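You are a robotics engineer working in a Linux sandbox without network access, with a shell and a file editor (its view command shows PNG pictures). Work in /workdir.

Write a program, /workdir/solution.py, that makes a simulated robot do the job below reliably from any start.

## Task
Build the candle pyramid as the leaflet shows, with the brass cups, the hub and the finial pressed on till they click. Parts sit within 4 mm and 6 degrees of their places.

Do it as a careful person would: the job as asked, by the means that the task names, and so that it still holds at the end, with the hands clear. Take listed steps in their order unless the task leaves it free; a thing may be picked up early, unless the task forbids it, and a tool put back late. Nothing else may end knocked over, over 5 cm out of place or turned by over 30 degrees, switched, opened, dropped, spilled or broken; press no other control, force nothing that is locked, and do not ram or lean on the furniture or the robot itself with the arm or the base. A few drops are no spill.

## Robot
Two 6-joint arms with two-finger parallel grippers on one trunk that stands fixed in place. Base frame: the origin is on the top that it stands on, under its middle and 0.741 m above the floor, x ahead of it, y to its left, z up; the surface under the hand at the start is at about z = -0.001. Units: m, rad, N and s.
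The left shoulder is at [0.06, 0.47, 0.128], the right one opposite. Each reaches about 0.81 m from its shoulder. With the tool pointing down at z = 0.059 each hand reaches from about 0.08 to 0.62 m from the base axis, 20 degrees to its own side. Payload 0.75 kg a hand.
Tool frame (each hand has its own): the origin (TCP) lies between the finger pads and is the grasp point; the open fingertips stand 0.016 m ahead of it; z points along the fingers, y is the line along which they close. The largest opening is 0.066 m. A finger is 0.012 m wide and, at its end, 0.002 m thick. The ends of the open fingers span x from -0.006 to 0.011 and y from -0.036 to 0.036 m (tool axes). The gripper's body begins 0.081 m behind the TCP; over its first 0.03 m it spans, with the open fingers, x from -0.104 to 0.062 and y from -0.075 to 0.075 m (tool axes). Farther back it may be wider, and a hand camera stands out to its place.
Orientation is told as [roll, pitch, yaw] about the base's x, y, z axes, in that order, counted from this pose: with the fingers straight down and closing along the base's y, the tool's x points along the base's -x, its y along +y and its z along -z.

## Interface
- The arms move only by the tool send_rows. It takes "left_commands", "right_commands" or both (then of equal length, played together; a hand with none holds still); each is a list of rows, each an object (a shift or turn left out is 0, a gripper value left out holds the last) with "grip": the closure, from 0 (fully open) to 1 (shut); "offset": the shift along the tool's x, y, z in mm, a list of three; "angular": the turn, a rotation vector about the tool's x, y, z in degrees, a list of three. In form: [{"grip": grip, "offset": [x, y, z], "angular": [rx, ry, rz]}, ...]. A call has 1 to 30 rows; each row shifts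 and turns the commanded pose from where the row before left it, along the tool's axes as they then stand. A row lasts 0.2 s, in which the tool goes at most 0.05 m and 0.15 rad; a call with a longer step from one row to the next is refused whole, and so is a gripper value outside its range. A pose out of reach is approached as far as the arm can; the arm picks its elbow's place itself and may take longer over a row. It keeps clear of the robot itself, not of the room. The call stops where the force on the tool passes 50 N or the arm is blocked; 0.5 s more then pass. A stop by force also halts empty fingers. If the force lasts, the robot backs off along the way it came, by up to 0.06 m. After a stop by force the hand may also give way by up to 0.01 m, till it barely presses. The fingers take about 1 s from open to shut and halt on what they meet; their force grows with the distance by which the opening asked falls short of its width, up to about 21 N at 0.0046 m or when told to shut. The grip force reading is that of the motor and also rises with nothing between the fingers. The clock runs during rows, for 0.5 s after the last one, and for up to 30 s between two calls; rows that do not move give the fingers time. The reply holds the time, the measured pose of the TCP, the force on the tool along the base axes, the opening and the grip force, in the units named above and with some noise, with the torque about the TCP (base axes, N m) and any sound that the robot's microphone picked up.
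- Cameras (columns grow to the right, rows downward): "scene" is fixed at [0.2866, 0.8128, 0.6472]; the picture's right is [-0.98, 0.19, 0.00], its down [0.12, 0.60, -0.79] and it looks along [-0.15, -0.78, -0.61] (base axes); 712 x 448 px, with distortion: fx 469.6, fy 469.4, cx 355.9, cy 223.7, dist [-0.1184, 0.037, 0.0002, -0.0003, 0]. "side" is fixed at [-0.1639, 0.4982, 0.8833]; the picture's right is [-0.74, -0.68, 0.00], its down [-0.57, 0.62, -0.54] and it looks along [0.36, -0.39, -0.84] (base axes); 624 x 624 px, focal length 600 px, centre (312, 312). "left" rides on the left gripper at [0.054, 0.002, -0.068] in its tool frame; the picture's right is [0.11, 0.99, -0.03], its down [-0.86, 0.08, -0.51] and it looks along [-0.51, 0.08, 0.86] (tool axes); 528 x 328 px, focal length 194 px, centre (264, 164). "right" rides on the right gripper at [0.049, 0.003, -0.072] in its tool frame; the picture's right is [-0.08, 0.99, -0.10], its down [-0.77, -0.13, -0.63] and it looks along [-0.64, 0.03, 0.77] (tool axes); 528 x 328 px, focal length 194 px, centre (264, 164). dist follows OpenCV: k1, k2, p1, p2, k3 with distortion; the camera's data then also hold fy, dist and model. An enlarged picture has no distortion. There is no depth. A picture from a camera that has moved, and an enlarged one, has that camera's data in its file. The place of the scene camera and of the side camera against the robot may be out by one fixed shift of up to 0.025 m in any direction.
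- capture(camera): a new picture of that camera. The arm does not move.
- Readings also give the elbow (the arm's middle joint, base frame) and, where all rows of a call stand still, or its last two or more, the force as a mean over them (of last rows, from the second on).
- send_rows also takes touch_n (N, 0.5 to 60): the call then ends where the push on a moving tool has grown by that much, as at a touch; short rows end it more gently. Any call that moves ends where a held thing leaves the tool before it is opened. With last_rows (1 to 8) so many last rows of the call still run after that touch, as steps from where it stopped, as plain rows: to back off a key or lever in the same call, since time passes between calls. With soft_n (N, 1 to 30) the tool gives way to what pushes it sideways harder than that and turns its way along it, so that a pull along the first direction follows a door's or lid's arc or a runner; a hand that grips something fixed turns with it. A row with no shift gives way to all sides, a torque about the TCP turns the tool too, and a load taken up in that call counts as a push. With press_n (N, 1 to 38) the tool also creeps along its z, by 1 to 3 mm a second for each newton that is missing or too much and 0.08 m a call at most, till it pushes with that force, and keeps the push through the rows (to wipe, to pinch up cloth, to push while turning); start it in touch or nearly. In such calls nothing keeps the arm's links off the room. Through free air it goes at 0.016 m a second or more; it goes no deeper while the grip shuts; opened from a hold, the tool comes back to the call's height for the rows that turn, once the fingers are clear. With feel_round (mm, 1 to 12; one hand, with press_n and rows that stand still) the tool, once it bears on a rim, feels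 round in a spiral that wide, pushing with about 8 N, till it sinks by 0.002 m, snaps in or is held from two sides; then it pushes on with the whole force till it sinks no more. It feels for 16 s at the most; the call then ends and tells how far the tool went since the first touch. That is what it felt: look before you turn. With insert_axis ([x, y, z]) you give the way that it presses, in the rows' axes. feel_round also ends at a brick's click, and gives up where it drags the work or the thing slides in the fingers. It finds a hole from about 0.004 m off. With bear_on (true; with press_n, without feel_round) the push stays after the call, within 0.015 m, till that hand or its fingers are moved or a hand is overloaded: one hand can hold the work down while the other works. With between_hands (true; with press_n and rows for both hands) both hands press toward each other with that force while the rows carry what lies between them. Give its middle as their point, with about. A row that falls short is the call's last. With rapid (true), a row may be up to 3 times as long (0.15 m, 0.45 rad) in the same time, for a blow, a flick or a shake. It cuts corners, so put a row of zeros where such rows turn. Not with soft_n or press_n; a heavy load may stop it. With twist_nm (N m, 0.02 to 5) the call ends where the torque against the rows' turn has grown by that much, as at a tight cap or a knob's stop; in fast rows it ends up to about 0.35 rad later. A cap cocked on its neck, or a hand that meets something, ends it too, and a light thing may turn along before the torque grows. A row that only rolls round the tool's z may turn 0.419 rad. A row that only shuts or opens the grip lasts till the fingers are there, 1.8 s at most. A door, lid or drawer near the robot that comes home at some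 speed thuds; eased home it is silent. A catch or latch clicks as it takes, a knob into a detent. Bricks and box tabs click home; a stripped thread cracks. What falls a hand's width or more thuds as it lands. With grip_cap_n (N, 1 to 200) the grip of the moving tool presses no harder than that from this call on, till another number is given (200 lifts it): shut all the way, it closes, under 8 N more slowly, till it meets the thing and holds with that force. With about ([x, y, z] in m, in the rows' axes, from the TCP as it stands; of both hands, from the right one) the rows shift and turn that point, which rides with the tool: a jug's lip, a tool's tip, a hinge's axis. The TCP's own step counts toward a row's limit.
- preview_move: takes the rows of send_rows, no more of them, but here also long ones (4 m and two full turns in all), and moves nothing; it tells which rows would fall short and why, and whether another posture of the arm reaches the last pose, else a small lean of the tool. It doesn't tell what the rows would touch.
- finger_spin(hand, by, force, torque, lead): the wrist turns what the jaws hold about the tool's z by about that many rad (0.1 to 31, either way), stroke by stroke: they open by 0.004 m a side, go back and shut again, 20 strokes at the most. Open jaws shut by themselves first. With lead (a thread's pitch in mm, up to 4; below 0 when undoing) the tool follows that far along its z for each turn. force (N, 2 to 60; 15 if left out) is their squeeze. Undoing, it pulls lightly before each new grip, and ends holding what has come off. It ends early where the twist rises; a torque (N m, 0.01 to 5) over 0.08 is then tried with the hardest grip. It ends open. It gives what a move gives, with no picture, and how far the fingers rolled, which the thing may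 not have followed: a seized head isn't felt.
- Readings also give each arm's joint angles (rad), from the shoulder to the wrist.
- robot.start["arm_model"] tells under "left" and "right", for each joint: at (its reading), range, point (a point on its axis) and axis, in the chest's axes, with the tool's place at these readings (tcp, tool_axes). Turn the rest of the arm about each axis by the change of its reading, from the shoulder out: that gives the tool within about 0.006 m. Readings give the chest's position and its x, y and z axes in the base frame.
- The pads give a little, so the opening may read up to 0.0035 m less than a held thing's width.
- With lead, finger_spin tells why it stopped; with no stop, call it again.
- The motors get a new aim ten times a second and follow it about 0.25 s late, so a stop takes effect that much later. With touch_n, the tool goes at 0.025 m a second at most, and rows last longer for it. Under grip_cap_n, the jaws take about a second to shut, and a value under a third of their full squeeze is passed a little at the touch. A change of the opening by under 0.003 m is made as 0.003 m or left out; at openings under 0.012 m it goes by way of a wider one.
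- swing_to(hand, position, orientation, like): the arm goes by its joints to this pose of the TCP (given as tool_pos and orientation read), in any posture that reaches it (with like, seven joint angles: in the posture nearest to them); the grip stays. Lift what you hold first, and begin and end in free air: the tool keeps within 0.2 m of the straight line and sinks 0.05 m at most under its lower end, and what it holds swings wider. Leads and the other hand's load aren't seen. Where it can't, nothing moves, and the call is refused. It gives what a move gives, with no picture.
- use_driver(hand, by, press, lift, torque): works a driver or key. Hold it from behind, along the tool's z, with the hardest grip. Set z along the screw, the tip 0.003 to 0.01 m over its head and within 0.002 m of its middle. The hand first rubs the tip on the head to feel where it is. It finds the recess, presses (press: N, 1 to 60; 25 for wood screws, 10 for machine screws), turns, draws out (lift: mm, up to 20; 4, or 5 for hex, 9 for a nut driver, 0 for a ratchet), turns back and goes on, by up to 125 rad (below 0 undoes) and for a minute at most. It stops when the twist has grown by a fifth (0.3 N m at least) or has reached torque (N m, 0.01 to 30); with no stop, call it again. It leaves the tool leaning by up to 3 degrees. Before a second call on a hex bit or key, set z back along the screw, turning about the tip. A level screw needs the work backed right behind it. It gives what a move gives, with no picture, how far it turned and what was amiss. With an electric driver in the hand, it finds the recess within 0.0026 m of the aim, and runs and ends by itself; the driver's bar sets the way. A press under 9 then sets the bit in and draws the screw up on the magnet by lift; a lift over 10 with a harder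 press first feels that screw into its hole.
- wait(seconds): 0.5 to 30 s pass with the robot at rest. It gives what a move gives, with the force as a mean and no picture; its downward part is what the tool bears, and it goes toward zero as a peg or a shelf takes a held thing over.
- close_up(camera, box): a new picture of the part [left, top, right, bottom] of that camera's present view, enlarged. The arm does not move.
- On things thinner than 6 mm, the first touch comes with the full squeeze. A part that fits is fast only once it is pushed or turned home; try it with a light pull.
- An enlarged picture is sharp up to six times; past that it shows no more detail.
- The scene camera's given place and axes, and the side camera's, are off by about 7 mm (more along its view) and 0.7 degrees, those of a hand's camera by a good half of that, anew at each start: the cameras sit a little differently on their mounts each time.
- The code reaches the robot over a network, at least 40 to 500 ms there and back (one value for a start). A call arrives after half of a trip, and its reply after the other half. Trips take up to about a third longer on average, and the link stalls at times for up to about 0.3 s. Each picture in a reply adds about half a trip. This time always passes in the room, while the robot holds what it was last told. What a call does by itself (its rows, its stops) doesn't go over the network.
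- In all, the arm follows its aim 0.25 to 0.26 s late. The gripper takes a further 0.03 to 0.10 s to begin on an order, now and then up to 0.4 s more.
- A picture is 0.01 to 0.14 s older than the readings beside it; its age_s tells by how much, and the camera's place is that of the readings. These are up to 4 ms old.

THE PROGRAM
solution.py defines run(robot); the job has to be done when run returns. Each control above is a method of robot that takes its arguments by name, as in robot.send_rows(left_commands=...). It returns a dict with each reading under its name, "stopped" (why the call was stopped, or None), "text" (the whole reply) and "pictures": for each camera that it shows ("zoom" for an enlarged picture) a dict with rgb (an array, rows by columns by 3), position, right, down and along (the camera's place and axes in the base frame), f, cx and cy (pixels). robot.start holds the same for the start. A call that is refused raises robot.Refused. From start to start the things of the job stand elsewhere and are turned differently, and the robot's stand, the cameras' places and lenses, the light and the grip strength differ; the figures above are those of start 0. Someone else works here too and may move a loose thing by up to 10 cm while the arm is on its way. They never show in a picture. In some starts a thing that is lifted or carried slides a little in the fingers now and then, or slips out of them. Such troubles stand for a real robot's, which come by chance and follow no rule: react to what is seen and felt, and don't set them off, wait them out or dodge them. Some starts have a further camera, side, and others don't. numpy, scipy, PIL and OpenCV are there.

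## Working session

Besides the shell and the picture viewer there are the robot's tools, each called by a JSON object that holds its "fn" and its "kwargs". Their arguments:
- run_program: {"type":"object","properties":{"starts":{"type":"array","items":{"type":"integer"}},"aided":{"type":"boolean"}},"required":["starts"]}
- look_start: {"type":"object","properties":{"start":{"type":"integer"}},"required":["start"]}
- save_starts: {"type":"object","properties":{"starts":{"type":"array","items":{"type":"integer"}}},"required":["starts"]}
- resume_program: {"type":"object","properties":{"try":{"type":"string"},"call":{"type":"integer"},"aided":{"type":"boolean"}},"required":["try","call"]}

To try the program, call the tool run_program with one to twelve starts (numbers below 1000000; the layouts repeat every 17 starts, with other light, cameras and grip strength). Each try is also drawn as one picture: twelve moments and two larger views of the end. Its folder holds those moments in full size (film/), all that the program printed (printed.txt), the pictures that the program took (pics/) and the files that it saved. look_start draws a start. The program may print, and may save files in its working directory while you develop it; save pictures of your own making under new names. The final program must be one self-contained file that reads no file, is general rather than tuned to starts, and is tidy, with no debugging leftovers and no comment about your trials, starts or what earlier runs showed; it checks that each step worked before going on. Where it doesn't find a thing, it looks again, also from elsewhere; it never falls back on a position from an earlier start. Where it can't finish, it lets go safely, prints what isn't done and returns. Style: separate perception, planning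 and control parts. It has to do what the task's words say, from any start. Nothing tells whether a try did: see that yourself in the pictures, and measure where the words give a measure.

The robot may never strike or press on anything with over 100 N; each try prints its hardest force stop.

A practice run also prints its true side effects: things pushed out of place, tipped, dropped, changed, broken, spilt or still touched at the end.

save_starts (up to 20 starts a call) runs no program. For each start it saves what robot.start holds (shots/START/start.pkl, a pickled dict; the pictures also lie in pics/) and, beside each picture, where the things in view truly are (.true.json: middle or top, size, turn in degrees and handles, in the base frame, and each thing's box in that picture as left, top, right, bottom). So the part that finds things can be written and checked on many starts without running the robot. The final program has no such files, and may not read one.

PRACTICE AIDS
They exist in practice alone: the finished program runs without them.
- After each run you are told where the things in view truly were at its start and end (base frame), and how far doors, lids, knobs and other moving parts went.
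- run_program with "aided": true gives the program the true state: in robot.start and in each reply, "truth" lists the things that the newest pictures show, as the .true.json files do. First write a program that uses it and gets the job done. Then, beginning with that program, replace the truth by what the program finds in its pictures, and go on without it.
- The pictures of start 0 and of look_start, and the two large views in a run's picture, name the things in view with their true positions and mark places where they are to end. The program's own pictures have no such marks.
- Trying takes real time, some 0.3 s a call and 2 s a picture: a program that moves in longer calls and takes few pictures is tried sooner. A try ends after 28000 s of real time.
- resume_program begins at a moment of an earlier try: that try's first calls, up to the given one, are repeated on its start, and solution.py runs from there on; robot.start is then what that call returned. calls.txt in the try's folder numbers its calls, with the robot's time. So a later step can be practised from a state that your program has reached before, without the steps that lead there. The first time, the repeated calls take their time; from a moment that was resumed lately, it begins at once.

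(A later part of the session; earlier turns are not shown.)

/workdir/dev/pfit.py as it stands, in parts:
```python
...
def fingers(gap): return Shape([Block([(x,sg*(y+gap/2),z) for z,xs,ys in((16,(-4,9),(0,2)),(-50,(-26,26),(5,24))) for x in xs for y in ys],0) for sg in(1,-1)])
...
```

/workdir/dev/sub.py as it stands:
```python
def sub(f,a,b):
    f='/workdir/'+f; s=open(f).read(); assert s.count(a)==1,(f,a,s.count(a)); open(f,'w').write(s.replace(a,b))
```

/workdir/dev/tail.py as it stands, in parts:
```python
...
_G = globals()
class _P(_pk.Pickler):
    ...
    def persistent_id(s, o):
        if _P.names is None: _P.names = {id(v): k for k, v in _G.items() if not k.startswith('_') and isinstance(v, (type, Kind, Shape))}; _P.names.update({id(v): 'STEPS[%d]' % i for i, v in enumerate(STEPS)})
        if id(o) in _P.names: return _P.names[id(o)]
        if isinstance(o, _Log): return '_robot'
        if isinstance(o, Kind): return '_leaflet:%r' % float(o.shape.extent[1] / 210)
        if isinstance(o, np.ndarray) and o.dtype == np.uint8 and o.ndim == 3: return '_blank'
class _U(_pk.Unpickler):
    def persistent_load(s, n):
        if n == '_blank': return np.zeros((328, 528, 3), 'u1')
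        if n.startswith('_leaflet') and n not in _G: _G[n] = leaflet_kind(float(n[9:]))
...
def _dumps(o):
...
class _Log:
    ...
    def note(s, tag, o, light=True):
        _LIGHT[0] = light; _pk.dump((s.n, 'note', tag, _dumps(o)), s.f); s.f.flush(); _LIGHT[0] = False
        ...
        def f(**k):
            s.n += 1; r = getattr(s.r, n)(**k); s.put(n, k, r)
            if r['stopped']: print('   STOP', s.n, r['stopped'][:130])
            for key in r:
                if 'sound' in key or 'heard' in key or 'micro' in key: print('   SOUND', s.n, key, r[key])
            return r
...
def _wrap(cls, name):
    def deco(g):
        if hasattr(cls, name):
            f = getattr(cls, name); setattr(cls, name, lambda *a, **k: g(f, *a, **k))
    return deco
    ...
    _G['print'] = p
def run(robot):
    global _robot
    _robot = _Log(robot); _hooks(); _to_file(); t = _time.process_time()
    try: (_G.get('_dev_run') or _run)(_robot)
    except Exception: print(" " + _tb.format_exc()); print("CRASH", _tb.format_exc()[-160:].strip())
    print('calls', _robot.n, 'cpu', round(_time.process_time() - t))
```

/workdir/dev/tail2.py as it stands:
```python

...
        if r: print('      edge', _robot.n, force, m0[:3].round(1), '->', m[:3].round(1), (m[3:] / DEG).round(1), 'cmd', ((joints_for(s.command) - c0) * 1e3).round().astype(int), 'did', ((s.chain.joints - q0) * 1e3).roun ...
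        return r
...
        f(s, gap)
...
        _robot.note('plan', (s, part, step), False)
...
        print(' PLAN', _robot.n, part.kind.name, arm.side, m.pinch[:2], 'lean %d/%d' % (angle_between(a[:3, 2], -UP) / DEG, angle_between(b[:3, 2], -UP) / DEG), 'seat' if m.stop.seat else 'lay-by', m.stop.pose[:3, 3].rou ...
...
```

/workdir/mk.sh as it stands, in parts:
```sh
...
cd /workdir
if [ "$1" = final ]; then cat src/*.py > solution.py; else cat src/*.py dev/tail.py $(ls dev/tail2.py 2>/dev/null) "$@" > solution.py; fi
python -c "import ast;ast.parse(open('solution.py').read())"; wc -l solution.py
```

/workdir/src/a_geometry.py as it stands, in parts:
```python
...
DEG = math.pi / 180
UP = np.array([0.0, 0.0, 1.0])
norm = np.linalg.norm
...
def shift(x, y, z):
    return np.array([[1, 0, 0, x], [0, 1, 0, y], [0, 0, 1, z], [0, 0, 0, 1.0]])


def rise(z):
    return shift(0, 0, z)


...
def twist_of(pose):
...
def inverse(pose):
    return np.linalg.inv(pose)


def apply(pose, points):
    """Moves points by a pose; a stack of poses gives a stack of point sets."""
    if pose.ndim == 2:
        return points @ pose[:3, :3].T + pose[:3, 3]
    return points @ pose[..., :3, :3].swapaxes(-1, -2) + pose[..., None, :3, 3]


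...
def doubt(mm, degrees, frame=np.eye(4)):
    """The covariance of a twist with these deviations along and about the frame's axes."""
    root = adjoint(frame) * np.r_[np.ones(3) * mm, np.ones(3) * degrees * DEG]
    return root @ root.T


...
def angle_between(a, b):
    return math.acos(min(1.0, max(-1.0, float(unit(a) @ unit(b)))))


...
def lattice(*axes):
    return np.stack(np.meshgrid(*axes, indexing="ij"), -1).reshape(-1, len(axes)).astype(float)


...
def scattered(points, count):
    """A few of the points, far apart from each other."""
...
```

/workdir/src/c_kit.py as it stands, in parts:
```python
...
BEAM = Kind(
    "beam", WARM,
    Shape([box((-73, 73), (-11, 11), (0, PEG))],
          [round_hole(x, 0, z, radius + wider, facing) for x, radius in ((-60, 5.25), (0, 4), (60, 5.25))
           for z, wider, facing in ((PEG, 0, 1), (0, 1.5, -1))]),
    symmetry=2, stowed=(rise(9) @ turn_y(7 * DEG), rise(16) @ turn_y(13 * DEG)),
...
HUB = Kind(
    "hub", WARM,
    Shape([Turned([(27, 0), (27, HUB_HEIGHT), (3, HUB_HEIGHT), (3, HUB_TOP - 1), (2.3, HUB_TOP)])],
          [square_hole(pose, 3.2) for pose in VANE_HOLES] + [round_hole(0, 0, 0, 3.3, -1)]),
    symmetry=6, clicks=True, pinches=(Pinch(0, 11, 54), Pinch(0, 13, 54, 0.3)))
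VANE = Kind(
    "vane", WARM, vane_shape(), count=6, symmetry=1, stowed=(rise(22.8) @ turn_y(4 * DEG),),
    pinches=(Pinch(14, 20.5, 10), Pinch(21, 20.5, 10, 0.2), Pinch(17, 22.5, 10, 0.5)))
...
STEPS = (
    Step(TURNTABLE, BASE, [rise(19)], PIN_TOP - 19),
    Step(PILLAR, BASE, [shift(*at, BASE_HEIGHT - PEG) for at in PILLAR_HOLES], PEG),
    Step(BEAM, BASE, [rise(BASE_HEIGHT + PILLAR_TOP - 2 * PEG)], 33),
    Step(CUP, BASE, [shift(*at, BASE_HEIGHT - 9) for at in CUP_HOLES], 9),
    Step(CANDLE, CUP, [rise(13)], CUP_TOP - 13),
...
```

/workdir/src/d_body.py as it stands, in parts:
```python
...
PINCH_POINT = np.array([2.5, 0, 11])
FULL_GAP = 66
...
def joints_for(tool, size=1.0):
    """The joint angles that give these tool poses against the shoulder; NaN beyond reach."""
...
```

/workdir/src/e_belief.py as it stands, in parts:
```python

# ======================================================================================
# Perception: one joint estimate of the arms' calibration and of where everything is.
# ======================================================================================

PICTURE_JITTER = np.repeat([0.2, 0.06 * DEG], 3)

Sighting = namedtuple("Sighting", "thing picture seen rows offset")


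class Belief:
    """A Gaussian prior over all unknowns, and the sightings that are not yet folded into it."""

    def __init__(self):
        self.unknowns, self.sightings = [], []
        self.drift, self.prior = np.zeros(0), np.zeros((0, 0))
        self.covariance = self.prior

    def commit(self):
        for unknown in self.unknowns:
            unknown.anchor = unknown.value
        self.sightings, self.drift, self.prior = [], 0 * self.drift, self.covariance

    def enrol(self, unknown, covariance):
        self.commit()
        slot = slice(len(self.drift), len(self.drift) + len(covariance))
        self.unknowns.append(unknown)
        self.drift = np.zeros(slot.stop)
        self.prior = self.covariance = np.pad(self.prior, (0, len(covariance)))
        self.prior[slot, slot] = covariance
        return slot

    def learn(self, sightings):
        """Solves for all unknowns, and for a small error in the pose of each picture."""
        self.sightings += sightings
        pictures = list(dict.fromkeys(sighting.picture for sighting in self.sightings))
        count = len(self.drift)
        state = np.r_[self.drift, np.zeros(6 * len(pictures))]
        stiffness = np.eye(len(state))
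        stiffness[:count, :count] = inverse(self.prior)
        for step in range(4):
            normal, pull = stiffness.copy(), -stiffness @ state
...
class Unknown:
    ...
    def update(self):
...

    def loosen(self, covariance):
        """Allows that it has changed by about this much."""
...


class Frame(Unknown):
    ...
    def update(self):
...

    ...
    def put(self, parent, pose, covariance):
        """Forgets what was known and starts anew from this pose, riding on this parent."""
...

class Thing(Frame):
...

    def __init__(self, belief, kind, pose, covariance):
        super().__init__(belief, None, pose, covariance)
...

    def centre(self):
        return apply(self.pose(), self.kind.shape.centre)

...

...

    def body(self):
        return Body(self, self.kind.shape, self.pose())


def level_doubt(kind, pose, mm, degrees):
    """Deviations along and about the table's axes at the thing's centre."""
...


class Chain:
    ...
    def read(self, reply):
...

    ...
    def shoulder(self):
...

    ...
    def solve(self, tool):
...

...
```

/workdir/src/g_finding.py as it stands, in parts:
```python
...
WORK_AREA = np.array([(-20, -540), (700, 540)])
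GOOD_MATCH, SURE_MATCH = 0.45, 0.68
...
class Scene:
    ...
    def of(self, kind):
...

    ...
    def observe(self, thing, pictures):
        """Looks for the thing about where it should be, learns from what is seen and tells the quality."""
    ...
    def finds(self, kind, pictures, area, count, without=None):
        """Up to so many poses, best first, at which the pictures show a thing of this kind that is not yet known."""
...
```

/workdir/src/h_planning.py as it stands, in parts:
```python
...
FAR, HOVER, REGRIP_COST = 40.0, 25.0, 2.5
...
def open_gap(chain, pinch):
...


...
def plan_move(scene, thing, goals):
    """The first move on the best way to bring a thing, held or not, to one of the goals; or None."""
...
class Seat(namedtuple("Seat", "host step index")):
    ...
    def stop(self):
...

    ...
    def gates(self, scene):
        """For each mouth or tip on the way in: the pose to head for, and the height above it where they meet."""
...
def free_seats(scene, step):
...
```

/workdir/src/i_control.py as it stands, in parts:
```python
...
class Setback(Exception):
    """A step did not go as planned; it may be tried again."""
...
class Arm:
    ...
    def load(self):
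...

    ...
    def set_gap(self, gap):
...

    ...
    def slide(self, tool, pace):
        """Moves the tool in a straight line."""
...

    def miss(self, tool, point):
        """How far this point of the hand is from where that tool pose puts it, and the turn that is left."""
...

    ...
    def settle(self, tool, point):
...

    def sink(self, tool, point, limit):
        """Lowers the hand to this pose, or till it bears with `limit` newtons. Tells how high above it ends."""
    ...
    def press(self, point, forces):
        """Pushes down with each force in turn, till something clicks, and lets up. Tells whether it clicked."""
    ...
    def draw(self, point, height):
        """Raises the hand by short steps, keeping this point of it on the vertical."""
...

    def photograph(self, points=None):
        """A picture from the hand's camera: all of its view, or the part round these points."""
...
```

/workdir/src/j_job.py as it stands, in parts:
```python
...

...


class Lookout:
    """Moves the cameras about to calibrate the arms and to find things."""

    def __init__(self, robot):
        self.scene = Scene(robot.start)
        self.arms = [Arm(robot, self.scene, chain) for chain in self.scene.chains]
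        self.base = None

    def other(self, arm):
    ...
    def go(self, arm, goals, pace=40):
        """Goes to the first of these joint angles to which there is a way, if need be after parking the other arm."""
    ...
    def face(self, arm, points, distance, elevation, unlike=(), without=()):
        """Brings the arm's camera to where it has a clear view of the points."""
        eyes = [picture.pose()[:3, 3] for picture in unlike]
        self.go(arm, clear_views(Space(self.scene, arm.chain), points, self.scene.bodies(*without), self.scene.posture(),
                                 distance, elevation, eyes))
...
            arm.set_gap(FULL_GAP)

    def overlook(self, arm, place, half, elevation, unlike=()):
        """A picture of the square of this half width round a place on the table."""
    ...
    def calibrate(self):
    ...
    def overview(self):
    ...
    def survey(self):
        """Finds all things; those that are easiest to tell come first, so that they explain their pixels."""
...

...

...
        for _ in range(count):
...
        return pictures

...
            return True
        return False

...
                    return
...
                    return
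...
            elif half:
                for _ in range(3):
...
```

```bash
cd /workdir/dev && python - <<'E'
from sub import sub
sub('src/e_belief.py','''class Thing(Frame):
''','''class Thing(Frame):
    seat, pinch, lost = None, None, False

''')
sub('src/e_belief.py','self.kind, self.seat, self.pinch, self.lost = kind, None, None, False','self.kind = kind')
sub('src/e_belief.py','''    def body(self):
''','''    def skin(self):
        return apply(self.pose(), self.kind.shape.skin)

    def stir(self, mm, degrees):
        """Allows that it has moved by about this much along and about the table's axes."""
        self.loosen(level_doubt(self.kind, self.pose(), mm, degrees))

    def body(self):
''')
sub('src/j_job.py','if arm.chain.gap < FULL_GAP - 5:','if arm.chain.gap < FULL_GAP - 5 and not arm.load:')
s=open('../src/j_job.py').read()
a=s.index('def run(robot):')
s=s[:a].rstrip()+'''

    def nearest(self, thing):
        """The free arm that is nearest to the thing."""
        return min(self.arms, key=lambda arm: (bool(arm.load), norm(arm.chain.shoulder()[:3, 3] - thing.centre())))

    def close_looks(self, arm, thing, count=2):
        points, pictures = scattered(thing.skin(), 40), []
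        for _ in range(count):
            self.face(arm, points, 110 + thing.kind.shape.radius, 45, pictures, [thing])
            pictures.append(arm.photograph(points))
        return pictures

    def find_again(self, thing, pictures, area):
        for pose in self.scene.finds(thing.kind, pictures, area, 1, thing):
            thing.put(None, pose, level_doubt(thing.kind, pose, 2, 3))
            thing.lost = False
            return True
        return False

    def inspect(self, thing):
        """Measures where a thing is. If it is not where it was, searches ever more widely."""
        for half in (130, 220, None, 130, None, 0):
            if not thing.lost:
                thing.stir(1.5, 2)
                pictures = self.close_looks(self.nearest(thing), thing)
                if self.scene.observe(thing, pictures) > SURE_MATCH:
                    return
                if self.find_again(thing, pictures, area_round(thing, 40)) and self.scene.observe(thing, pictures) > GOOD_MATCH:
                    return
            thing.lost, pictures = True, []
            if half is None:
                self.find_again(thing, self.overview(), WORK_AREA)
            elif half:
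                for _ in range(3):
                    pictures.append(self.overlook(self.nearest(thing), thing.centre()[:2], half, 65, pictures))
                self.find_again(thing, pictures, area_round(thing, half))
        raise Setback(f"the {thing.kind.name} is not to be seen")
'''
s=s.replace('''class Lookout:''','''def area_round(thing, half):
    return thing.centre()[:2] + np.array([[-half], [half]])


class Lookout:''')
open('../src/j_job.py','w').write(s)
open('../src/k_build.py','w').write('''

# ======================================================================================
# The job: building.
# ======================================================================================

TRIES_PER_PART = 8
PRESS_FORCES = range(8, 41, 4)


def slip_doubt(thing, share):
    """How a held part may sit differently in the fingers: it slides along the pads and pivots between them."""
    pads = inverse(thing.value) @ shift(*PINCH_POINT)
    return doubt(share * np.array([2, 0.5, 3]), share * np.array([1.5, 5, 1.5]), pads)


def round_mouth(pose, depth, kind):
    """Points round the place where a part meets its seat."""
    reach = min(kind.shape.extent[1], 12) + 3
    length = kind.shape.extent[0] if kind is BEAM else reach
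    return apply(pose, lattice(np.linspace(-length, length, 3), (-reach, 0, reach), depth + np.array([1, 6, 12])))


class Builder:
    def __init__(self, robot):
        self.lookout = Lookout(robot)
        self.scene, self.arms = self.lookout.scene, self.lookout.arms

    def build(self):
        self.lookout.calibrate()
        self.lookout.survey()
        for step in STEPS:
            while free_seats(self.scene, step):
                self.persist(self.add_part, step)

    def persist(self, action, *arguments):
        for tries_left in reversed(range(TRIES_PER_PART)):
            try:
                return action(*arguments)
            except Setback as setback:
                if not tries_left:
                    raise
                print(f"Trying again, as {setback}.")
                self.recover()

    def recover(self):
        """Gives up for lost what is no longer in the fingers."""
        for arm in self.arms:
            if arm.load and not self.holds(arm):
                part = arm.load
                part.put(None, part.pose(), doubt(5, 10))
                part.lost = True

    def holds(self, arm):
        return -4.5 < arm.chain.gap - arm.load.pinch.width / arm.chain.size < 2.5 and arm.chain.gap > 2

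    def goals(self, step):
        """The free seats; of those that would be in each other's way, the farthest."""
        seats = free_seats(self.scene, step)
        if step.kind is not VANE:
            seats = [max(seats, key=lambda seat: norm((seat.pose() - self.arms[0].chain.shoulder())[:2, 3]))]
        return [seat.stop() for seat in seats]

    def plan(self, part, step):
        move = plan_move(self.scene, part, self.goals(step))
        if move is None:
            raise Setback(f"there is no way to bring the {part.kind.name} to its place")
        return self.arms[self.scene.chains.index(move.chain)], move

    def add_part(self, step):
        loose = [part for part in self.scene.of(step.kind) if not part.seat]
        part = max(loose, key=lambda part: (part.parent is not None, part.lost))
        for _ in range(5):
            if part.parent not in self.scene.chains:
                self.lookout.inspect(part)
                self.pick(part, *self.plan(part, step))
            arm, move = self.plan(part, step)
            if move.stop.seat:
                return self.fit_in(part, arm, move.stop.seat, move.spin)
            self.set_down(part, arm, move.stop.pose @ move.spin)
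        raise Setback(f"the {part.kind.name} does not get nearer to its place")

    def pick(self, part, arm, move):
        self.lookout.go(arm, [arm.chain.solve(rise(HOVER) @ part.pose() @ move.hold)])
        arm.set_gap(open_gap(arm.chain, move.pinch))
        if self.scene.observe(part, [arm.photograph(part.skin())]) < GOOD_MATCH:
            raise Setback(f"the {part.kind.name} is not under the fingers")
        tool = part.pose() @ move.hold
        arm.settle(rise(HOVER) @ tool, PINCH_POINT)
        arm.slide(rise(2) @ tool, 5)
        arm.settle(tool, PINCH_POINT)
        arm.set_gap(0)
        part.put(arm.chain, part.pose(), doubt(0.1, 0.1))
        part.pinch = move.pinch
        if not self.holds(arm):
            self.release(part, arm)
            raise Setback(f"the fingers missed the {part.kind.name}")
        arm.draw(part.value[:3, 3], 16)
        arm.slide(rise(HOVER) @ tool, 5)
        self.check_hold(part, arm, 1)

    def check_hold(self, part, arm, share):
        """Measures how the part sits in the fingers, and gives the picture."""
        if not self.holds(arm):
            raise Setback(f"the {part.kind.name} has left the fingers")
        picture = arm.photograph(np.vstack([part.skin(), part.skin() - 20 * UP]))
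        for share in (share, 3):
            part.loosen(slip_doubt(part, share))
            if self.scene.observe(part, [picture]) > GOOD_MATCH:
                break
        return picture

    def release(self, part, arm):
        part.put(None, part.pose(), level_doubt(part.kind, part.pose(), 2, 5))
        arm.set_gap(open_gap(arm.chain, part.pinch))
        arm.slide(rise(HOVER) @ arm.chain.pose(), 5)

    def set_down(self, part, arm, pose):
        tool, point = pose @ inverse(part.value), apply(part.value, part.kind.shape.centre)
        self.lookout.go(arm, [arm.chain.solve(rise(HOVER) @ tool)], 25)
        self.check_hold(part, arm, 0.5)
        tool = pose @ inverse(part.value)
        arm.slide(rise(5) @ tool, 5)
        arm.sink(tool, point, 2)
        self.release(part, arm)

    def watch(self, part, arm, seat):
        """Measures the hovering part and its seat from three sides, and leaves the other arm looking on."""
        onlooker, guides = self.lookout.other(arm), seat.guides(self.scene)
        pictures = [self.check_hold(part, arm, 0.5)]
        mouth = round_mouth(*seat.gates(self.scene)[0], part.kind)
        for elevation in (40, 25):
            self.lookout.face(onlooker, mouth, 110 + part.kind.shape.radius, elevation, pictures)
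            pictures.append(onlooker.photograph(np.vstack([mouth - 25 * UP, part.skin()])))
        for thing in (*guides, part):
            if self.scene.observe(thing, pictures[thing is part:]) < GOOD_MATCH:
                raise Setback(f"the {thing.kind.name} is not where it should be")

    def enter(self, part, arm, seat, spin, gate):
        """Lines the part up over a mouth or tip and starts it in. Tells whether it went."""
        def tool_at(height):
            pose, depth = seat.gates(self.scene)[gate]
            return pose @ rise(depth + height) @ spin @ inverse(part.value)

        def tip():
            return (part.value @ inverse(spin))[:3, 3]

        arm.slide(tool_at(5), 4)
        arm.settle(tool_at(4), tip())
        picture = self.lookout.other(arm).photograph(round_mouth(*seat.gates(self.scene)[gate], part.kind))
        part.loosen(slip_doubt(part, 0.1))
        for thing in (part, *seat.guides(self.scene)):
            self.scene.observe(thing, [picture])
        arm.settle(tool_at(3), tip())
        return arm.sink(tool_at(-5), tip(), 6) < 2

    def fit_in(self, part, arm, seat, spin):
        hover = seat.pose() @ rise(seat.stop().lift) @ spin
        self.lookout.go(arm, [arm.chain.solve(hover @ inverse(part.value))], 25)
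        self.lookout.base.stir((1, 1, 0), (0, 0, 0.3))
        if seat.host.kind is HUB:
            seat.host.loosen(doubt(0.5, np.array([0.5, 0.5, 10])))
        self.watch(part, arm, seat)
        for gate in range(len(seat.gates(self.scene))):
            if not self.enter(part, arm, seat, spin, gate):
                arm.slide(hover @ inverse(part.value), 4)
                raise Setback(f"the {part.kind.name} did not go in")
        tool, tip = seat.gates(self.scene)[-1][0] @ spin @ inverse(part.value), (part.value @ inverse(spin))[:3, 3]
        arm.sink(rise(-6) @ tool, tip, 4)
        arm.press(tip, PRESS_FORCES if part.kind.clicks else ())
        self.release(part, arm)
        self.confirm(part, seat)

    def confirm(self, part, seat):
        part.put(seat.host, seat.pose(), doubt(np.array([1, 1, 3]), 2))
        self.scene.observe(part, [arm.photograph(part.skin()) for arm in self.arms])
        part.seat = seat


def run(robot):
    Builder(robot).build()
''')
open('tail2.py','w').write('''
def _more_hooks():
    def fz(a): return np.array(_last[0][a.side + '_contact_force'])
    _last = [None]
    @_wrap(Arm, 'take')
    def _(f, s, r):
        _last[0] = r
        if 'click' in r['text'] or 'thud' in r['text']: print('   TEXT', _robot.n, [l for l in r['text'].splitlines() if 'click' in l or 'thud' in l])
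        return f(s, r)
    @_wrap(Arm, 'edge')
    def _(f, s, tool, point, force=None):
        m0 = s.miss(tool, point); q0 = s.chain.joints; c0 = joints_for(s.command)
        r = f(s, tool, point, force); m = s.miss(tool, point)
        if r: print('      edge', _robot.n, force, m0[:3].round(1), '->', m[:3].round(1), (m[3:] / DEG).round(1), 'cmd', ((joints_for(s.command) - c0) * 1e3).round().astype(int), 'did', ((s.chain.joints - q0) * 1e3).round().astype(int), 'F', fz(s).round().astype(int))
        return r
    @_wrap(Arm, 'sink')
    def _(f, s, tool, point, limit):
        r = f(s, tool, point, limit); print('    sink', _robot.n, 'left %.1f' % r, 'z %.1f' % apply(s.chain.pose(), point)[2]); return r
    @_wrap(Arm, 'bear')
    def _(f, s, aim, point, force):
        f(s, aim, point, force)
        if force >= 8: print('    bear', _robot.n, force, apply(s.chain.pose(), point).round(1), 'F', fz(s), 'gap %.1f' % s.chain.gap)
    @_wrap(Arm, 'set_gap')
    def _(f, s, gap):
        f(s, gap)
        if gap < 60: print('    gap', _robot.n, s.side, round(gap, 1), '->', round(s.chain.gap, 1), 'nominal %.1f' % (s.chain.gap * s.chain.size))
    @_wrap(Builder, 'plan')
    def _(f, s, part, step):
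        _robot.note('plan', (s, part, STEPS.index(step)), False)
        arm, m = f(s, part, step); a = part.pose() @ m.hold; b = m.stop.pose @ m.spin @ m.hold
        print(' PLAN', _robot.n, part.kind.name, arm.side, m.pinch[:2], 'lean %d/%d' % (angle_between(a[:3, 2], -UP) / DEG, angle_between(b[:3, 2], -UP) / DEG), 'seat' if m.stop.seat else 'lay-by', m.stop.pose[:3, 3].round())
        return arm, m
    @_wrap(Builder, 'confirm')
    def _(f, s, part, seat, *a):
        try: return f(s, part, seat, *a)
        finally: print(' DONE', _robot.n, part.kind.name, (twist_of(inverse(seat.pose()) @ part.pose()) * np.repeat([1, 57.3], 3)).round(1))
    @_wrap(Builder, 'add_part')
    def _(f, s, step):
        _robot.note('state', s, False); return f(s, step)
''')
sub('dev/tail.py',"isinstance(v, (type, Kind, Shape))}","isinstance(v, (type, Kind, Shape))}; _P.names.update({id(v): 'STEPS[%d]' % i for i, v in enumerate(STEPS)})")
sub('dev/tail.py',"        return _G.get(n)","        return STEPS[int(n[6])] if n.startswith('STEPS[') else _G.get(n)")
sub('dev/tail2.py',"STEPS.index(step)","step")
E
cd ..; ./mk.sh
```

```text
2015 solution.py
```

{"fn": "run_program", "kwargs": {"starts": [22,24]}}

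```text
start 22: the program ran to its end; ended at 924 s after 359 calls; force stops 0; side effects: py post0 is still touched; picture: runs/015_start22/film.png
truly, at the start (base frame, m): pyramid base middle [0.297, 0.053, 0.033], turned -88.0 degrees; turntable middle [0.375, 0.327, 0.095], turned -87.0 degrees; turned pillar middle [0.401, 0.391, 0.079], turned -90.0 degrees; turned pillar middle [0.408, 0.207, 0.079], turned 128.0 degrees; cross beam middle [0.25, -0.126, 0.024], turned -51.0 degrees; slim red candle middle [0.279, 0.385, 0.044], turned -14.0 degrees; slim red candle middle [0.282, 0.324, 0.044], turned -16.0 degrees; slim red candle middle [0.285, 0.263, 0.044], turned -29.0 degrees; slim red candle middle [0.287, 0.202, 0.044], turned 176.0 degrees; wooden vane middle [0.356, -0.134, 0.038], turned 92.0 degrees; wooden vane middle [0.361, -0.265, 0.038], turned -88.0 degrees; wooden vane middle [0.412, -0.132, 0.038], turned 92.0 degrees; wooden vane middle [0.417, -0.263, 0.038], turned -88.0 degrees; wooden vane middle [0.467, -0.13, 0.038], turned 92.0 degrees; wooden vane middle [0.473, -0.26, 0.038], turned -88.0 degrees; brass candle cup middle [0.059, 0.216, 0.013], turned -157.0 degrees
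truly, at the end (base frame, m): pyramid base middle [0.289, -0.014, 0.033], turned -84.0 degrees; turntable middle [0.289, -0.015, 0.1], turned -97.0 degrees; turned pillar middle [0.296, 0.116, 0.107], turned -134.0 degrees; turned pillar middle [0.298, -0.072, 0.041], turned 173.0 degrees; cross beam middle [0.254, -0.17, 0.024], turned -48.0 degrees; slim red candle middle [0.279, 0.385, 0.044], turned -14.0 degrees; slim red candle middle [0.282, 0.324, 0.044], turned -16.0 degrees; slim red candle middle [0.285, 0.263, 0.044], turned -29.0 degrees; slim red candle middle [0.287, 0.202, 0.044], turned 176.0 degrees; wooden vane middle [0.358, -0.175, 0.038], turned 96.0 degrees; wooden vane middle [0.371, -0.305, 0.038], turned -84.0 degrees; wooden vane middle [0.414, -0.169, 0.038], turned 96.0 degrees; wooden vane middle [0.427, -0.299, 0.038], turned -84.0 degrees; wooden vane middle [0.47, -0.163, 0.038], turned 96.0 degrees; wooden vane middle [0.483, -0.294, 0.038], turned -84.0 degrees; brass candle cup middle [0.059, 0.216, 0.013], turned -157.0 degrees
Trying again, as the base is not where it should be.
Trying again, as the base is not where it should be.
Trying again, as the base is not where it should be.
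Trying again, as the base is not where it should be.
Trying again, as the base is not where it should be.
Trying again, as the base is not where it should be.
Trying again, as the base is not where it should be.
CRASH "solution.py", line 1844, in watch
    raise Setback(f"the {thing.kind.name} is not where it should be")
<run_path>.Setback: the base is not where it should be
calls 359 cpu 38

start 24: the program ran to its end; ended at 1174 s after 570 calls; force stops 0; side effects: py cup0 is still touched; picture: runs/015_start24/film.png
truly, at the start (base frame, m): pyramid base middle [0.287, 0.011, 0.026], turned -114.0 degrees; turntable middle [0.408, 0.262, 0.084], turned -115.0 degrees; turned pillar middle [0.421, 0.328, 0.069], turned -94.0 degrees; turned pillar middle [0.39, 0.158, 0.069], turned -64.0 degrees; cross beam middle [0.03, -0.223, 0.009], turned -157.0 degrees; slim red candle middle [0.309, 0.349, 0.036], turned 46.0 degrees; slim red candle middle [0.298, 0.292, 0.036], turned -155.0 degrees; slim red candle middle [0.288, 0.235, 0.036], turned 65.0 degrees; slim red candle middle [0.278, 0.178, 0.036], turned -5.0 degrees; wooden vane middle [0.251, -0.179, 0.03], turned 88.0 degrees; wooden vane middle [0.246, -0.302, 0.03], turned -92.0 degrees; wooden vane middle [0.304, -0.181, 0.03], turned 88.0 degrees; wooden vane middle [0.299, -0.304, 0.03], turned -92.0 degrees; wooden vane middle [0.357, -0.183, 0.03], turned 88.0 degrees; wooden vane middle [0.352, -0.306, 0.03], turned -92.0 degrees; brass candle cup middle [0.248, 0.36, 0.016], turned 66.0 degrees
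truly, at the end (base frame, m): pyramid base middle [0.287, 0.011, 0.026], turned -114.0 degrees; turntable middle [0.287, 0.011, 0.089], turned 147.0 degrees; turned pillar middle [0.263, -0.043, 0.069], turned 31.0 degrees; turned pillar middle [0.311, 0.066, 0.069], turned -119.0 degrees; cross beam middle [0.287, 0.012, 0.132], turned 66.0 degrees; slim red candle middle [0.309, 0.349, 0.036], turned 46.0 degrees; slim red candle middle [0.298, 0.292, 0.036], turned -155.0 degrees; slim red candle middle [0.288, 0.235, 0.036], turned 65.0 degrees; slim red candle middle [0.278, 0.178, 0.036], turned -5.0 degrees; wooden vane middle [0.251, -0.179, 0.03], turned 88.0 degrees; wooden vane middle [0.246, -0.302, 0.03], turned -92.0 degrees; wooden vane middle [0.304, -0.181, 0.03], turned 88.0 degrees; wooden vane middle [0.299, -0.304, 0.03], turned -92.0 degrees; wooden vane middle [0.357, -0.183, 0.03], turned 88.0 degrees; wooden vane middle [0.352, -0.306, 0.03], turned -92.0 degrees; brass candle cup middle [0.316, -0.062, 0.043], turned -48.0 degrees
Trying again, as the pillar is not where it should be.
Trying again, as the left arm fell short of its goal.
Trying again, as the right arm fell short of its goal.
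Trying again, as the cup is not where it should be.
Trying again, as the cup is not where it should be.
Trying again, as the cup is not where it should be.
Trying again, as the cup is not where it should be.
Trying again, as the cup is not where it should be.
CRASH "solution.py", line 1844, in watch
    raise Setback(f"the {thing.kind.name} is not where it should be")
<run_path>.Setback: the cup is not where it should be
calls 570 cpu 59
```

```bash
cd /workdir; awk '/finds cup/{f=1} f' runs/015_start24/debug.txt | head -95 | cut -c1-170
```

```text
   finds cup 111 [(248, 358, 21, 2), (82, 199, 13, 3), (132, 328, 13, 4), (165, 220, 10, 61)]
   see turntable [113, 115] q=0.76 moved [-0.1  0.2  1. ] tilt 0.2 turn 0.2
 PLAN 115 turntable left (0, 100) lean 0/0 seat [284.   7.  19.]
    gap 118 left 19.0 -> 18.6 nominal 18.7
   see turntable [119] q=0.77 moved [ 0.1 -0.   0.1] tilt 0.1 turn 0.1
      edge 120 None [ 0.   1.2 -0.9] -> [-0.4 -0.3 -1.2] [-0.4  0.   0.4] cmd [ 0 12  0  6  9  0] did [ 0 -1  0  7  2  2] F [1 0 0]
      edge 121 None [-0.4 -0.3 -1.2] -> [-0.2 -0.4 -0.9] [-0.4 -0.1  0.4] cmd [ 0  2  0 -3  1  0] did [0 0 0 0 1 0] F [1 0 1]
      edge 122 None [-0.2 -0.4 -0.9] -> [-0.6 -0.1 -0.4] [-0.4  0.   0.2] cmd [  0   0   0  -2  -4 -13] did [ 0  1  0  0 -2 -4] F [1 0 1]
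      edge 123 None [-0.6 -0.1 -0.4] -> [0.7 0.8 0.6] [-0.2 -0.4  0.1] cmd [ 0  0  0 -2  3  0] did [ 0  1  1 -7  1  1] F [-1  0  0]
      edge 124 None [0.7 0.8 0.6] -> [-0.3  0.2  0.4] [-0.4 -0.2 -0.1] cmd [ 0  0  0  5 -3  0] did [ 0  0 -1  5 -1 -4] F [1 1 1]
      edge 125 None [-0.3  0.2  0.4] -> [ 0.7 -0.2  0.8] [-0.6 -0.5  0. ] cmd [ 0  0  0 -2  3  0] did [-1  1  0  0  5  0] F [0 0 0]
      edge 126 None [ 0.7 -0.2  0.8] -> [ 0.4 -0.8  0.7] [-0.7 -0.4 -0.1] cmd [  0 -20   0   3  -2   0] did [ 0  0  0  3  1 -2] F [ 2 -2  0]
      edge 127 None [ 0.4 -0.8  0.7] -> [-0.2  0.2 -1.1] [-0.2  0.1 -0.1] cmd [ 0 -2  0 -2 -3  0] did [ 1 -6  2 -4 -8  1] F [ 5 -3  1]
      edge 128 None [-0.2  0.2 -1.1] -> [-0.4 -0.1  0.7] [-0.4 -0.2 -0.1] cmd [ 0 23  0 -1 -1  0] did [ 1  5 -1  0  1  1] F [-1  1  1]
      edge 129 None [-0.4 -0.1  0.7] -> [-0.4 -0.1  0.8] [-0.4 -0.2 -0.1] cmd [ 0  0  0 -1  1  0] did [0 0 0 0 0 0] F [0 0 1]
      edge 131 None [ 0.3  1.3 -3.2] -> [ 2.2 -1.4  2.1] [-0.7 -0.9 -0.3] cmd [  0  10   0   4  10 -15] did [  0   7   9   6   1 -14] F [0 1 2]
      edge 132 None [ 2.2 -1.4  2.1] -> [1.4 0.1 1.4] [-0.3 -0.5 -0.4] cmd [  0 -25   0  -1 -12   0] did [ 0 -2  1 -3 -8 -2] F [ 2 -1  0]
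      edge 133 None [1.4 0.1 1.4] -> [-0.2  0.4 -1. ] [-0.1  0.1 -0.3] cmd [ 0 -3  0  2 -5  0] did [ 0 -5 -1  3 -6  1] F [ 3 -1 -1]
      edge 134 None [-0.2  0.4 -1. ] -> [ 1.2 -0.  -0.7] [-0.3 -0.2  0.1] cmd [ 0  0  0  1  5 12] did [-1  0  1  0  6  5] F [ 0 -1 -2]
      edge 135 None [ 1.2 -0.  -0.7] -> [ 0.7 -0.7 -0.7] [-0.4 -0.1  0.2] cmd [ 0  0  0  3 -4  0] did [1 0 0 3 0 2] F [ 1 -1 -2]
      edge 136 None [ 0.7 -0.7 -0.7] -> [ 0.7 -0.7 -0.7] [-0.4 -0.1  0.2] cmd [ 0  0  0 -1 -3  0] did [0 0 0 0 0 0] F [ 1 -1 -2]
      edge 137 None [ 0.7 -0.7 -0.7] -> [-1.1  0.6 -1. ] [-0.1  0.5  0.2] cmd [ 0  0  0 -1 -3  0] did [ -1  -2   1   1 -12  -1] F [ 2 -2  0]
      edge 138 None [-1.1  0.6 -1. ] -> [-0.8  0.6 -1. ] [-0.   0.4  0.2] cmd [ 0 21  0  0  5  0] did [ 0  0  0 -2  1  1] F [0 0 0]
      edge 139 None [-0.8  0.6 -1. ] -> [ 1.1 -0.5  0.8] [-0.4 -0.2  0.2] cmd [0 2 0 2 4 0] did [ 0  3  2 -1  8  0] F [0 1 2]
      edge 140 None [ 1.1 -0.5  0.8] -> [-0.8 -0.4  1.8] [-0.4  0.2  0.2] cmd [ 0  0  0  1 -9  0] did [ 0  2  0  4 -9 -1] F [0 0 0]
    gap 141 left 0 -> 4.8 nominal 4.8
      edge 142 0 [0. 0. 3.] -> [0.5 1.3 0.2] [0.3 0.1 0.1] cmd [  0 -27   0  -1   2   0] did [-1 -5 -2 -4  4  2] F [ 2 -2 -2]
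      edge 143 0 [0.5 1.3 4.2] -> [-0.1  0.8 -0.5] [0.5 0.5 0.1] cmd [ 0 -8  0  1  6  0] did [  0 -12   0   2   3   0] F [ 3 -1 -1]
      edge 144 0 [-0.1  0.8  3.5] -> [-1.   1.3  0.2] [0.2 0.1 0. ] cmd [  0  27 -32  -1  26  -6] did [  0   9 -24   1  24  -2] F [-3  2 -1]
      edge 145 0 [-1.   1.3  4.2] -> [ 0.5 -0.4  0.3] [-0.1  0.1 -0.1] cmd [  0 -30   0   1   5   0] did [ 0 -7 -3  3 13 -3] F [ 0  0 -3]
   see turntable [147] q=0.69 moved [1.1 0.3 0.7] tilt 0.5 turn 0.6
 PLAN 147 turntable left (0, 100) lean 0/0 seat [285.   7.  19.]
   see turntable [150] q=0.68 moved [-0.  -0.2 -0.6] tilt 0.3 turn 0.3
   see base [150, 152, 155] q=0.89 moved [ 0.1  0.1 -0. ] tilt 0.0 turn 0.0
   see turntable [152, 155] q=0.67 moved [0.1 0.2 0.1] tilt 0.2 turn 0.4
      edge 157 None [-0.7  0.9 -1.6] -> [-0.1 -0.7  0.7] [-0.3 -0.   0.2] cmd [ 0 15  0 -1  5  0] did [0 3 3 1 2 4] F [0 2 0]
      edge 158 None [-0.1 -0.7  0.7] -> [-0.3 -0.3  0.7] [-0.2 -0.   0.2] cmd [ 0  0  0 -1 -5  0] did [ 0  1 -1  0  0  0] F [ 0 -1  1]
      edge 159 None [-0.3 -0.3  0.7] -> [-0.3 -0.3  0.7] [-0.2 -0.   0.2] cmd [ 0  0  0 -1  0  0] did [0 0 0 0 0 0] F [0 0 1]
      edge 160 None [-0.3 -0.3  0.7] -> [-0.3 -0.3  0.7] [-0.2 -0.   0.2] cmd [ 0  0  0 -1 -1  0] did [0 0 0 0 0 0] F [1 0 0]
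      edge 161 None [-0.3 -0.3  0.7] -> [ 1.6 -0.2  3.8] [-0.3 -0.4  0.2] cmd [ 0  0  0 -1  0  0] did [ 0  0 10 -6 -7  1] F [-1  2 -1]
      edge 162 None [ 1.6 -0.2  3.8] -> [-1.2  0.9 -0.2] [0.2 0.3 0.3] cmd [  0 -26   0   4  -4   0] did [ 0 -8  0  7 -6  1] F [ 2 -5  0]
      edge 163 None [-1.2  0.9 -0.2] -> [-1.2  0.8 -0.2] [0.2 0.3 0.3] cmd [ 0  0  0 -2  1  0] did [0 0 1 0 0 0] F [ 1 -2 -1]
      edge 164 None [-1.2  0.8 -0.2] -> [-0.4 -0.4 -0.3] [0.1 0.1 0.3] cmd [ 0  0  0 -2  3  0] did [ 0 -2  3 -1  3  1] F [ 0 -2 -1]
      edge 165 None [-0.4 -0.4 -0.3] -> [ 1.3 -0.3 -0.9] [ 0.1 -0.1  0.3] cmd [ 0  0  0 -1 -3  0] did [ 0  1 -4 -4  6  0] F [ 0  1 -1]
      edge 166 None [ 1.3 -0.3 -0.9] -> [ 0.8 -0.4 -1. ] [ 0.1 -0.1  0.1] cmd [  0   0   0   4   1 -10] did [ 0  0 -1  1  0 -4] F [ 1 -2  0]
   see turntable [167] q=0.58 moved [ 0.5 -0.  -0.1] tilt 0.2 turn 0.3
   see base [167] q=0.93 moved [ 0. -0.  0.] tilt 0.0 turn 0.0
      edge 168 None [ 0.4 -0.4 -1.7] -> [ 0.1  0.5 -0.1] [0.1 0.2 0.1] cmd [ 0 21  0  0 -2  0] did [ 0  4 -2  0 -2  0] F [-2  6 -2]
      edge 169 None [ 0.1  0.5 -0.1] -> [ 0.4 -0.1 -0.1] [0.  0.1 0.1] cmd [0 0 0 1 9 0] did [ 0 -1  2 -1  0  0] F [-1  1 -1]
      edge 170 None [ 0.4 -0.1 -0.1] -> [-0.4 -0.1  0.4] [ 0.   0.3 -0.2] cmd [  0   0   0   1 -10   0] did [ 0  1  1  3 -2 -4] F [-2  5 -2]
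      edge 171 None [-0.4 -0.1  0.4] -> [ 0.3 -1.4  0.4] [-0.3  0.1 -0.1] cmd [ 0  0  0 -4  8  0] did [ 0  2 -4  0  8  1] F [-2  4 -1]
      edge 172 None [ 0.3 -1.4  0.4] -> [0.4 0.2 0.4] [ 0.   0.1 -0.1] cmd [ 0  0  0 -1 -5  0] did [ 0 -1  2 -3 -6  0] F [0 1 1]
      edge 173 None [0.4 0.2 0.4] -> [0.4 0.2 0.4] [ 0.   0.1 -0.1] cmd [0 0 0 3 0 0] did [0 0 0 0 0 0] F [-1  2 -1]
      edge 174 None [0.4 0.2 0.4] -> [0.4 0.2 0.4] [ 0.   0.1 -0.1] cmd [0 0 0 1 0 0] did [0 0 0 0 0 0] F [-1  3 -2]
      edge 175 None [0.4 0.2 0.4] -> [-0.4  0.   0.4] [ 0.   0.3 -0.2] cmd [0 0 0 1 0 0] did [ 0 -1  1  3 -1 -1] F [-2  0 -1]
      edge 176 None [-0.4  0.   0.4] -> [ 0.2 -1.6 -0.1] [-0.3  0.2 -0.1] cmd [ 0  0  0 -4  2  0] did [ 0 -1 -1  1  6  1] F [-3  6 -2]
      edge 177 None [ 0.2 -1.6 -0.1] -> [0.1 0.9 0.1] [ 0.1  0.2 -0.2] cmd [ 0  0  0 -1 -1  0] did [ 0  2 -2 -3 -6 -1] F [ 0 -1  0]
      edge 178 0.0 [ 0.1  0.9 -2.5] -> [ 0.4  0.6 -2.1] [ 0.   0.1 -0.1] cmd [0 5 0 5 0 0] did [ 0  1 -1  0  2  1] F [-2  2 -1]
      edge 179 1.5 [ 0.4  0.6 -2.5] -> [ 0.6 -2.   1.4] [-0.8 -0.1 -0.1] cmd [0 4 1 0 1 0] did [0 8 0 3 6 0] F [-2  3 -2]
      edge 180 0.0 [ 0.6 -2.  -2.5] -> [-0.1 -0.4 -2.3] [-0.5  0.1 -0.2] cmd [ 0  5 -2 -3  0  0] did [ 0  1  0  0 -6 -1] F [0 2 0]
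      edge 181 1.5 [-0.1 -0.4 -2.5] -> [-0.2  0.2  0.5] [-0.5  0.1 -0.2] cmd [0 3 2 0 0 0] did [ 0  2  7  0 -9 -1] F [ 1 -2  1]
    sink 181 left 0.4 z 59.4
      edge 182 0.0 [-0.2  0.2 -2.5] -> [-0.2  1.5 -1.4] [-0.5 -0.1 -0.2] cmd [ 0 -1 -2  1 -7  0] did [ 0  7 -8 -2  2  0] F [ 1 -1  1]
      edge 183 0.0 [-0.2  1.5 -2.5] -> [ 0.3 -0.8  1.5] [-0.2  0.2  0.1] cmd [  0 -37  48   3 -29   9] did [  0 -21  50   1 -34   5] F [ 2 -7  0]
      edge 184 0.0 [ 0.3 -0.8 -2.5] -> [-0.2 -0.4 -1.4] [-0.1  0.3  0. ] cmd [ 0 23  0 -4 -7  0] did [ 0 -1  5  1 -7 -2] F [-1  2  0]
      edge 185 0.0 [-0.2 -0.4 -2.5] -> [-0.5  1.3 -0.3] [0.  0.2 0.1] cmd [ 0 -1  0  1 -5  0] did [ 0  5 -1 -2 -5  1] F [ 0 -2  1]
      edge 186 0.0 [-0.5  1.3 -2.5] -> [-0.   0.4 -2. ] [-0.2  0.1  0.1] cmd [ 0  5  0  3 -2  0] did [ 0  2 -1 -1  4  0] F [-3  4 -2]
      edge 187 1.5 [-0.   0.4 -2.5] -> [-0.4  0.8 -2.5] [-0.1  0.2  0.1] cmd [ 0  4  2 -1  2  0] did [ 0 -1  2  1 -4 -1] F [0 1 1]
      edge 188 3.0 [-0.4  0.8 -2.5] -> [ 0.1  0.5 -0.4] [-0.2  0.   0.1] cmd [ 0  1  2 -3 -4  0] did [ 1  3  2 -2 -1  0] F [-2  2  0]
      edge 189 1.5 [ 0.1  0.5 -2.5] -> [ 0.1  0.1 -0.7] [-0.5 -0.1  0. ] cmd [ 0  1 -2  2 -1  0] did [ 0  6 -4  1  3  0] F [-2  5 -3]
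      edge 190 0.0 [ 0.1  0.1 -2.5] -> [-0.2  0.5 -1.2] [-0.5 -0.1  0. ] cmd [ 0  3 -2  0  2  0] did [ 0  2  1  0 -3  0] F [-2  6 -2]
      edge 191 0.0 [-0.2  0.5 -2.5] -> [-0.6 -0.3  1.6] [-0.2  0.2 -0.1] cmd [  0 -37  45   0 -30 -11] did [  0 -12  35   2 -29  -3] F [ 3 -7  0]
      edge 192 0.0 [-0.6 -0.3 -2.5] -> [ 0.7 -0.9 -0.4] [-0.5 -0.1 -0.1] cmd [ 0 27  0 -4 -3  0] did [ 0  4  1 -2  2 -1] F [-2  3 -1]
      edge 193 0.0 [ 0.7 -0.9 -2.5] -> [ 0.8 -1.2 -0.9] [-0.6 -0.1 -0.2] cmd [ 0  4  0  4 -2  0] did [ 0  1  3  1 -3 -1] F [0 2 0]
      edge 194 0.0 [ 0.8 -1.2 -2.5] -> [-0.1  0.2 -0.2] [-0.5 -0.1 -0.2] cmd [ 0  1  0  0 -3  0] did [ 1  5 -1 -1 -6  1] F [-1 -2  2]
      edge 195 0.0 [-0.1  0.2 -2.5] -> [-0.3  0.5 -2.5] [-0.4  0.1 -0.2] cmd [ 0  5  0 -1 -1  0] did [-1 -2  3  1 -4 -1] F [1 1 0]
      edge 196 1.5 [-0.3  0.5 -2.5] -> [-0.1  0.5 -1. ] [-0.4  0.1 -0.1] cmd [ 0  1  2 -3 -4  0] did [ 0  0  5  0 -5  1] F [ 0 -1  2]
      edge 197 0.0 [-0.1  0.5 -2.5] -> [-0.1  0.  -1.3] [-0.6 -0.1 -0.1] cmd [ 0 -3 -1  4 -6  0] did [ 1  4 -3 -1  3  1] F [-2  3 -1]
      edge 198 0.0 [-0.1  0.  -2.5] -> [ 0.1 -0.2  1.3] [-0.6 -0.1  0.1] cmd [  0 -33  40  -5 -23  11] did [  0  -1  15   0 -14   2] F [ 2 -6  0]
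      edge 199 0.0 [ 0.1 -0.2 -2.5] -> [ 1.2 -2.5  1.6] [-0.9 -0.1  0.2] cmd [ 0 36  0  0 11  0] did [  0  -3  19   1 -11   1] F [ 1 -2  1]
      edge 200 0.0 [ 1.2 -2.5 -2.5] -> [ 0.5 -0.5 -0.6] [-0.5 -0.1  0.1] cmd [  0  -3   0   1 -19   0] did [  0   1   4  -1 -11   0] F [-1 -1  1]
      edge 201 0.0 [ 0.5 -0.5 -2.5] -> [ 0.5 -0.6 -2.3] [-0.5 -0.1  0.1] cmd [ 0  2  0  3 -4  0] did [ 0  0  1  0 -1  0] F [-1  2  0]
      edge 202 1.5 [ 0.5 -0.6 -2.5] -> [ 0.3 -0.4 -2.3] [-0.5 -0.1  0.1] cmd [ 0  2  2  0 -1  0] did [ 0  1 -1  0  0  0] F [-1  1  2]
      edge 203 3.0 [ 0.3 -0.4 -2.5] -> [ 0.1  0.1 -1.9] [-0.5 -0.   0.1] cmd [0 4 2 0 1 0] did [ 0  1  0  0 -2  0] F [0 0 5]
    sink 203 left 8.5 z 21.5
    gap 205 left 19.0 -> 18.9 nominal 19.0
   see turntable [207, 208] q=0.64 moved [-0.4  0.2  2.5] tilt 0.1 turn 0.1
 DONE 208 turntable [0.  0.5 2.5 0.1 0.1 0. ]
   see pillar [211, 213] q=0.83 moved [-0.4 -0.3  1.3] tilt 0.1 turn 0.4
 PLAN 213 pillar left (0, 122) lean 9/9 seat [260. -47.   4.]
    gap 216 left 28.9 -> 29.1 nominal 29.2
   see pillar [217] q=0.85 moved [-0.  -0.  -0.1] tilt 0.2 turn 0.1
      edge 218 None [-1.4 -0.8 -1.4] -> [ 0.7 -0.3 -0.8] [ 0.3 -0.5 -0.2] cmd [ 0  3  0 -9  7  0] did [-1  3  0 -4  9  0] F [0 0 2]
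      edge 219 None [ 0.7 -0.3 -0.8] -> [ 0.7 -0.3 -0.8] [ 0.3 -0.5 -0.2] cmd [ 0  0  0  0 -2  0] did [0 0 0 0 0 0] F [0 1 1]
      edge 220 None [ 0.7 -0.3 -0.8] -> [0.3 0.1 1.3] [ 0.4 -0.4 -0.2] cmd [ 0  0  0  0 -3  0] did [ 1  2  5 -3 -8  1] F [1 0 1]
```

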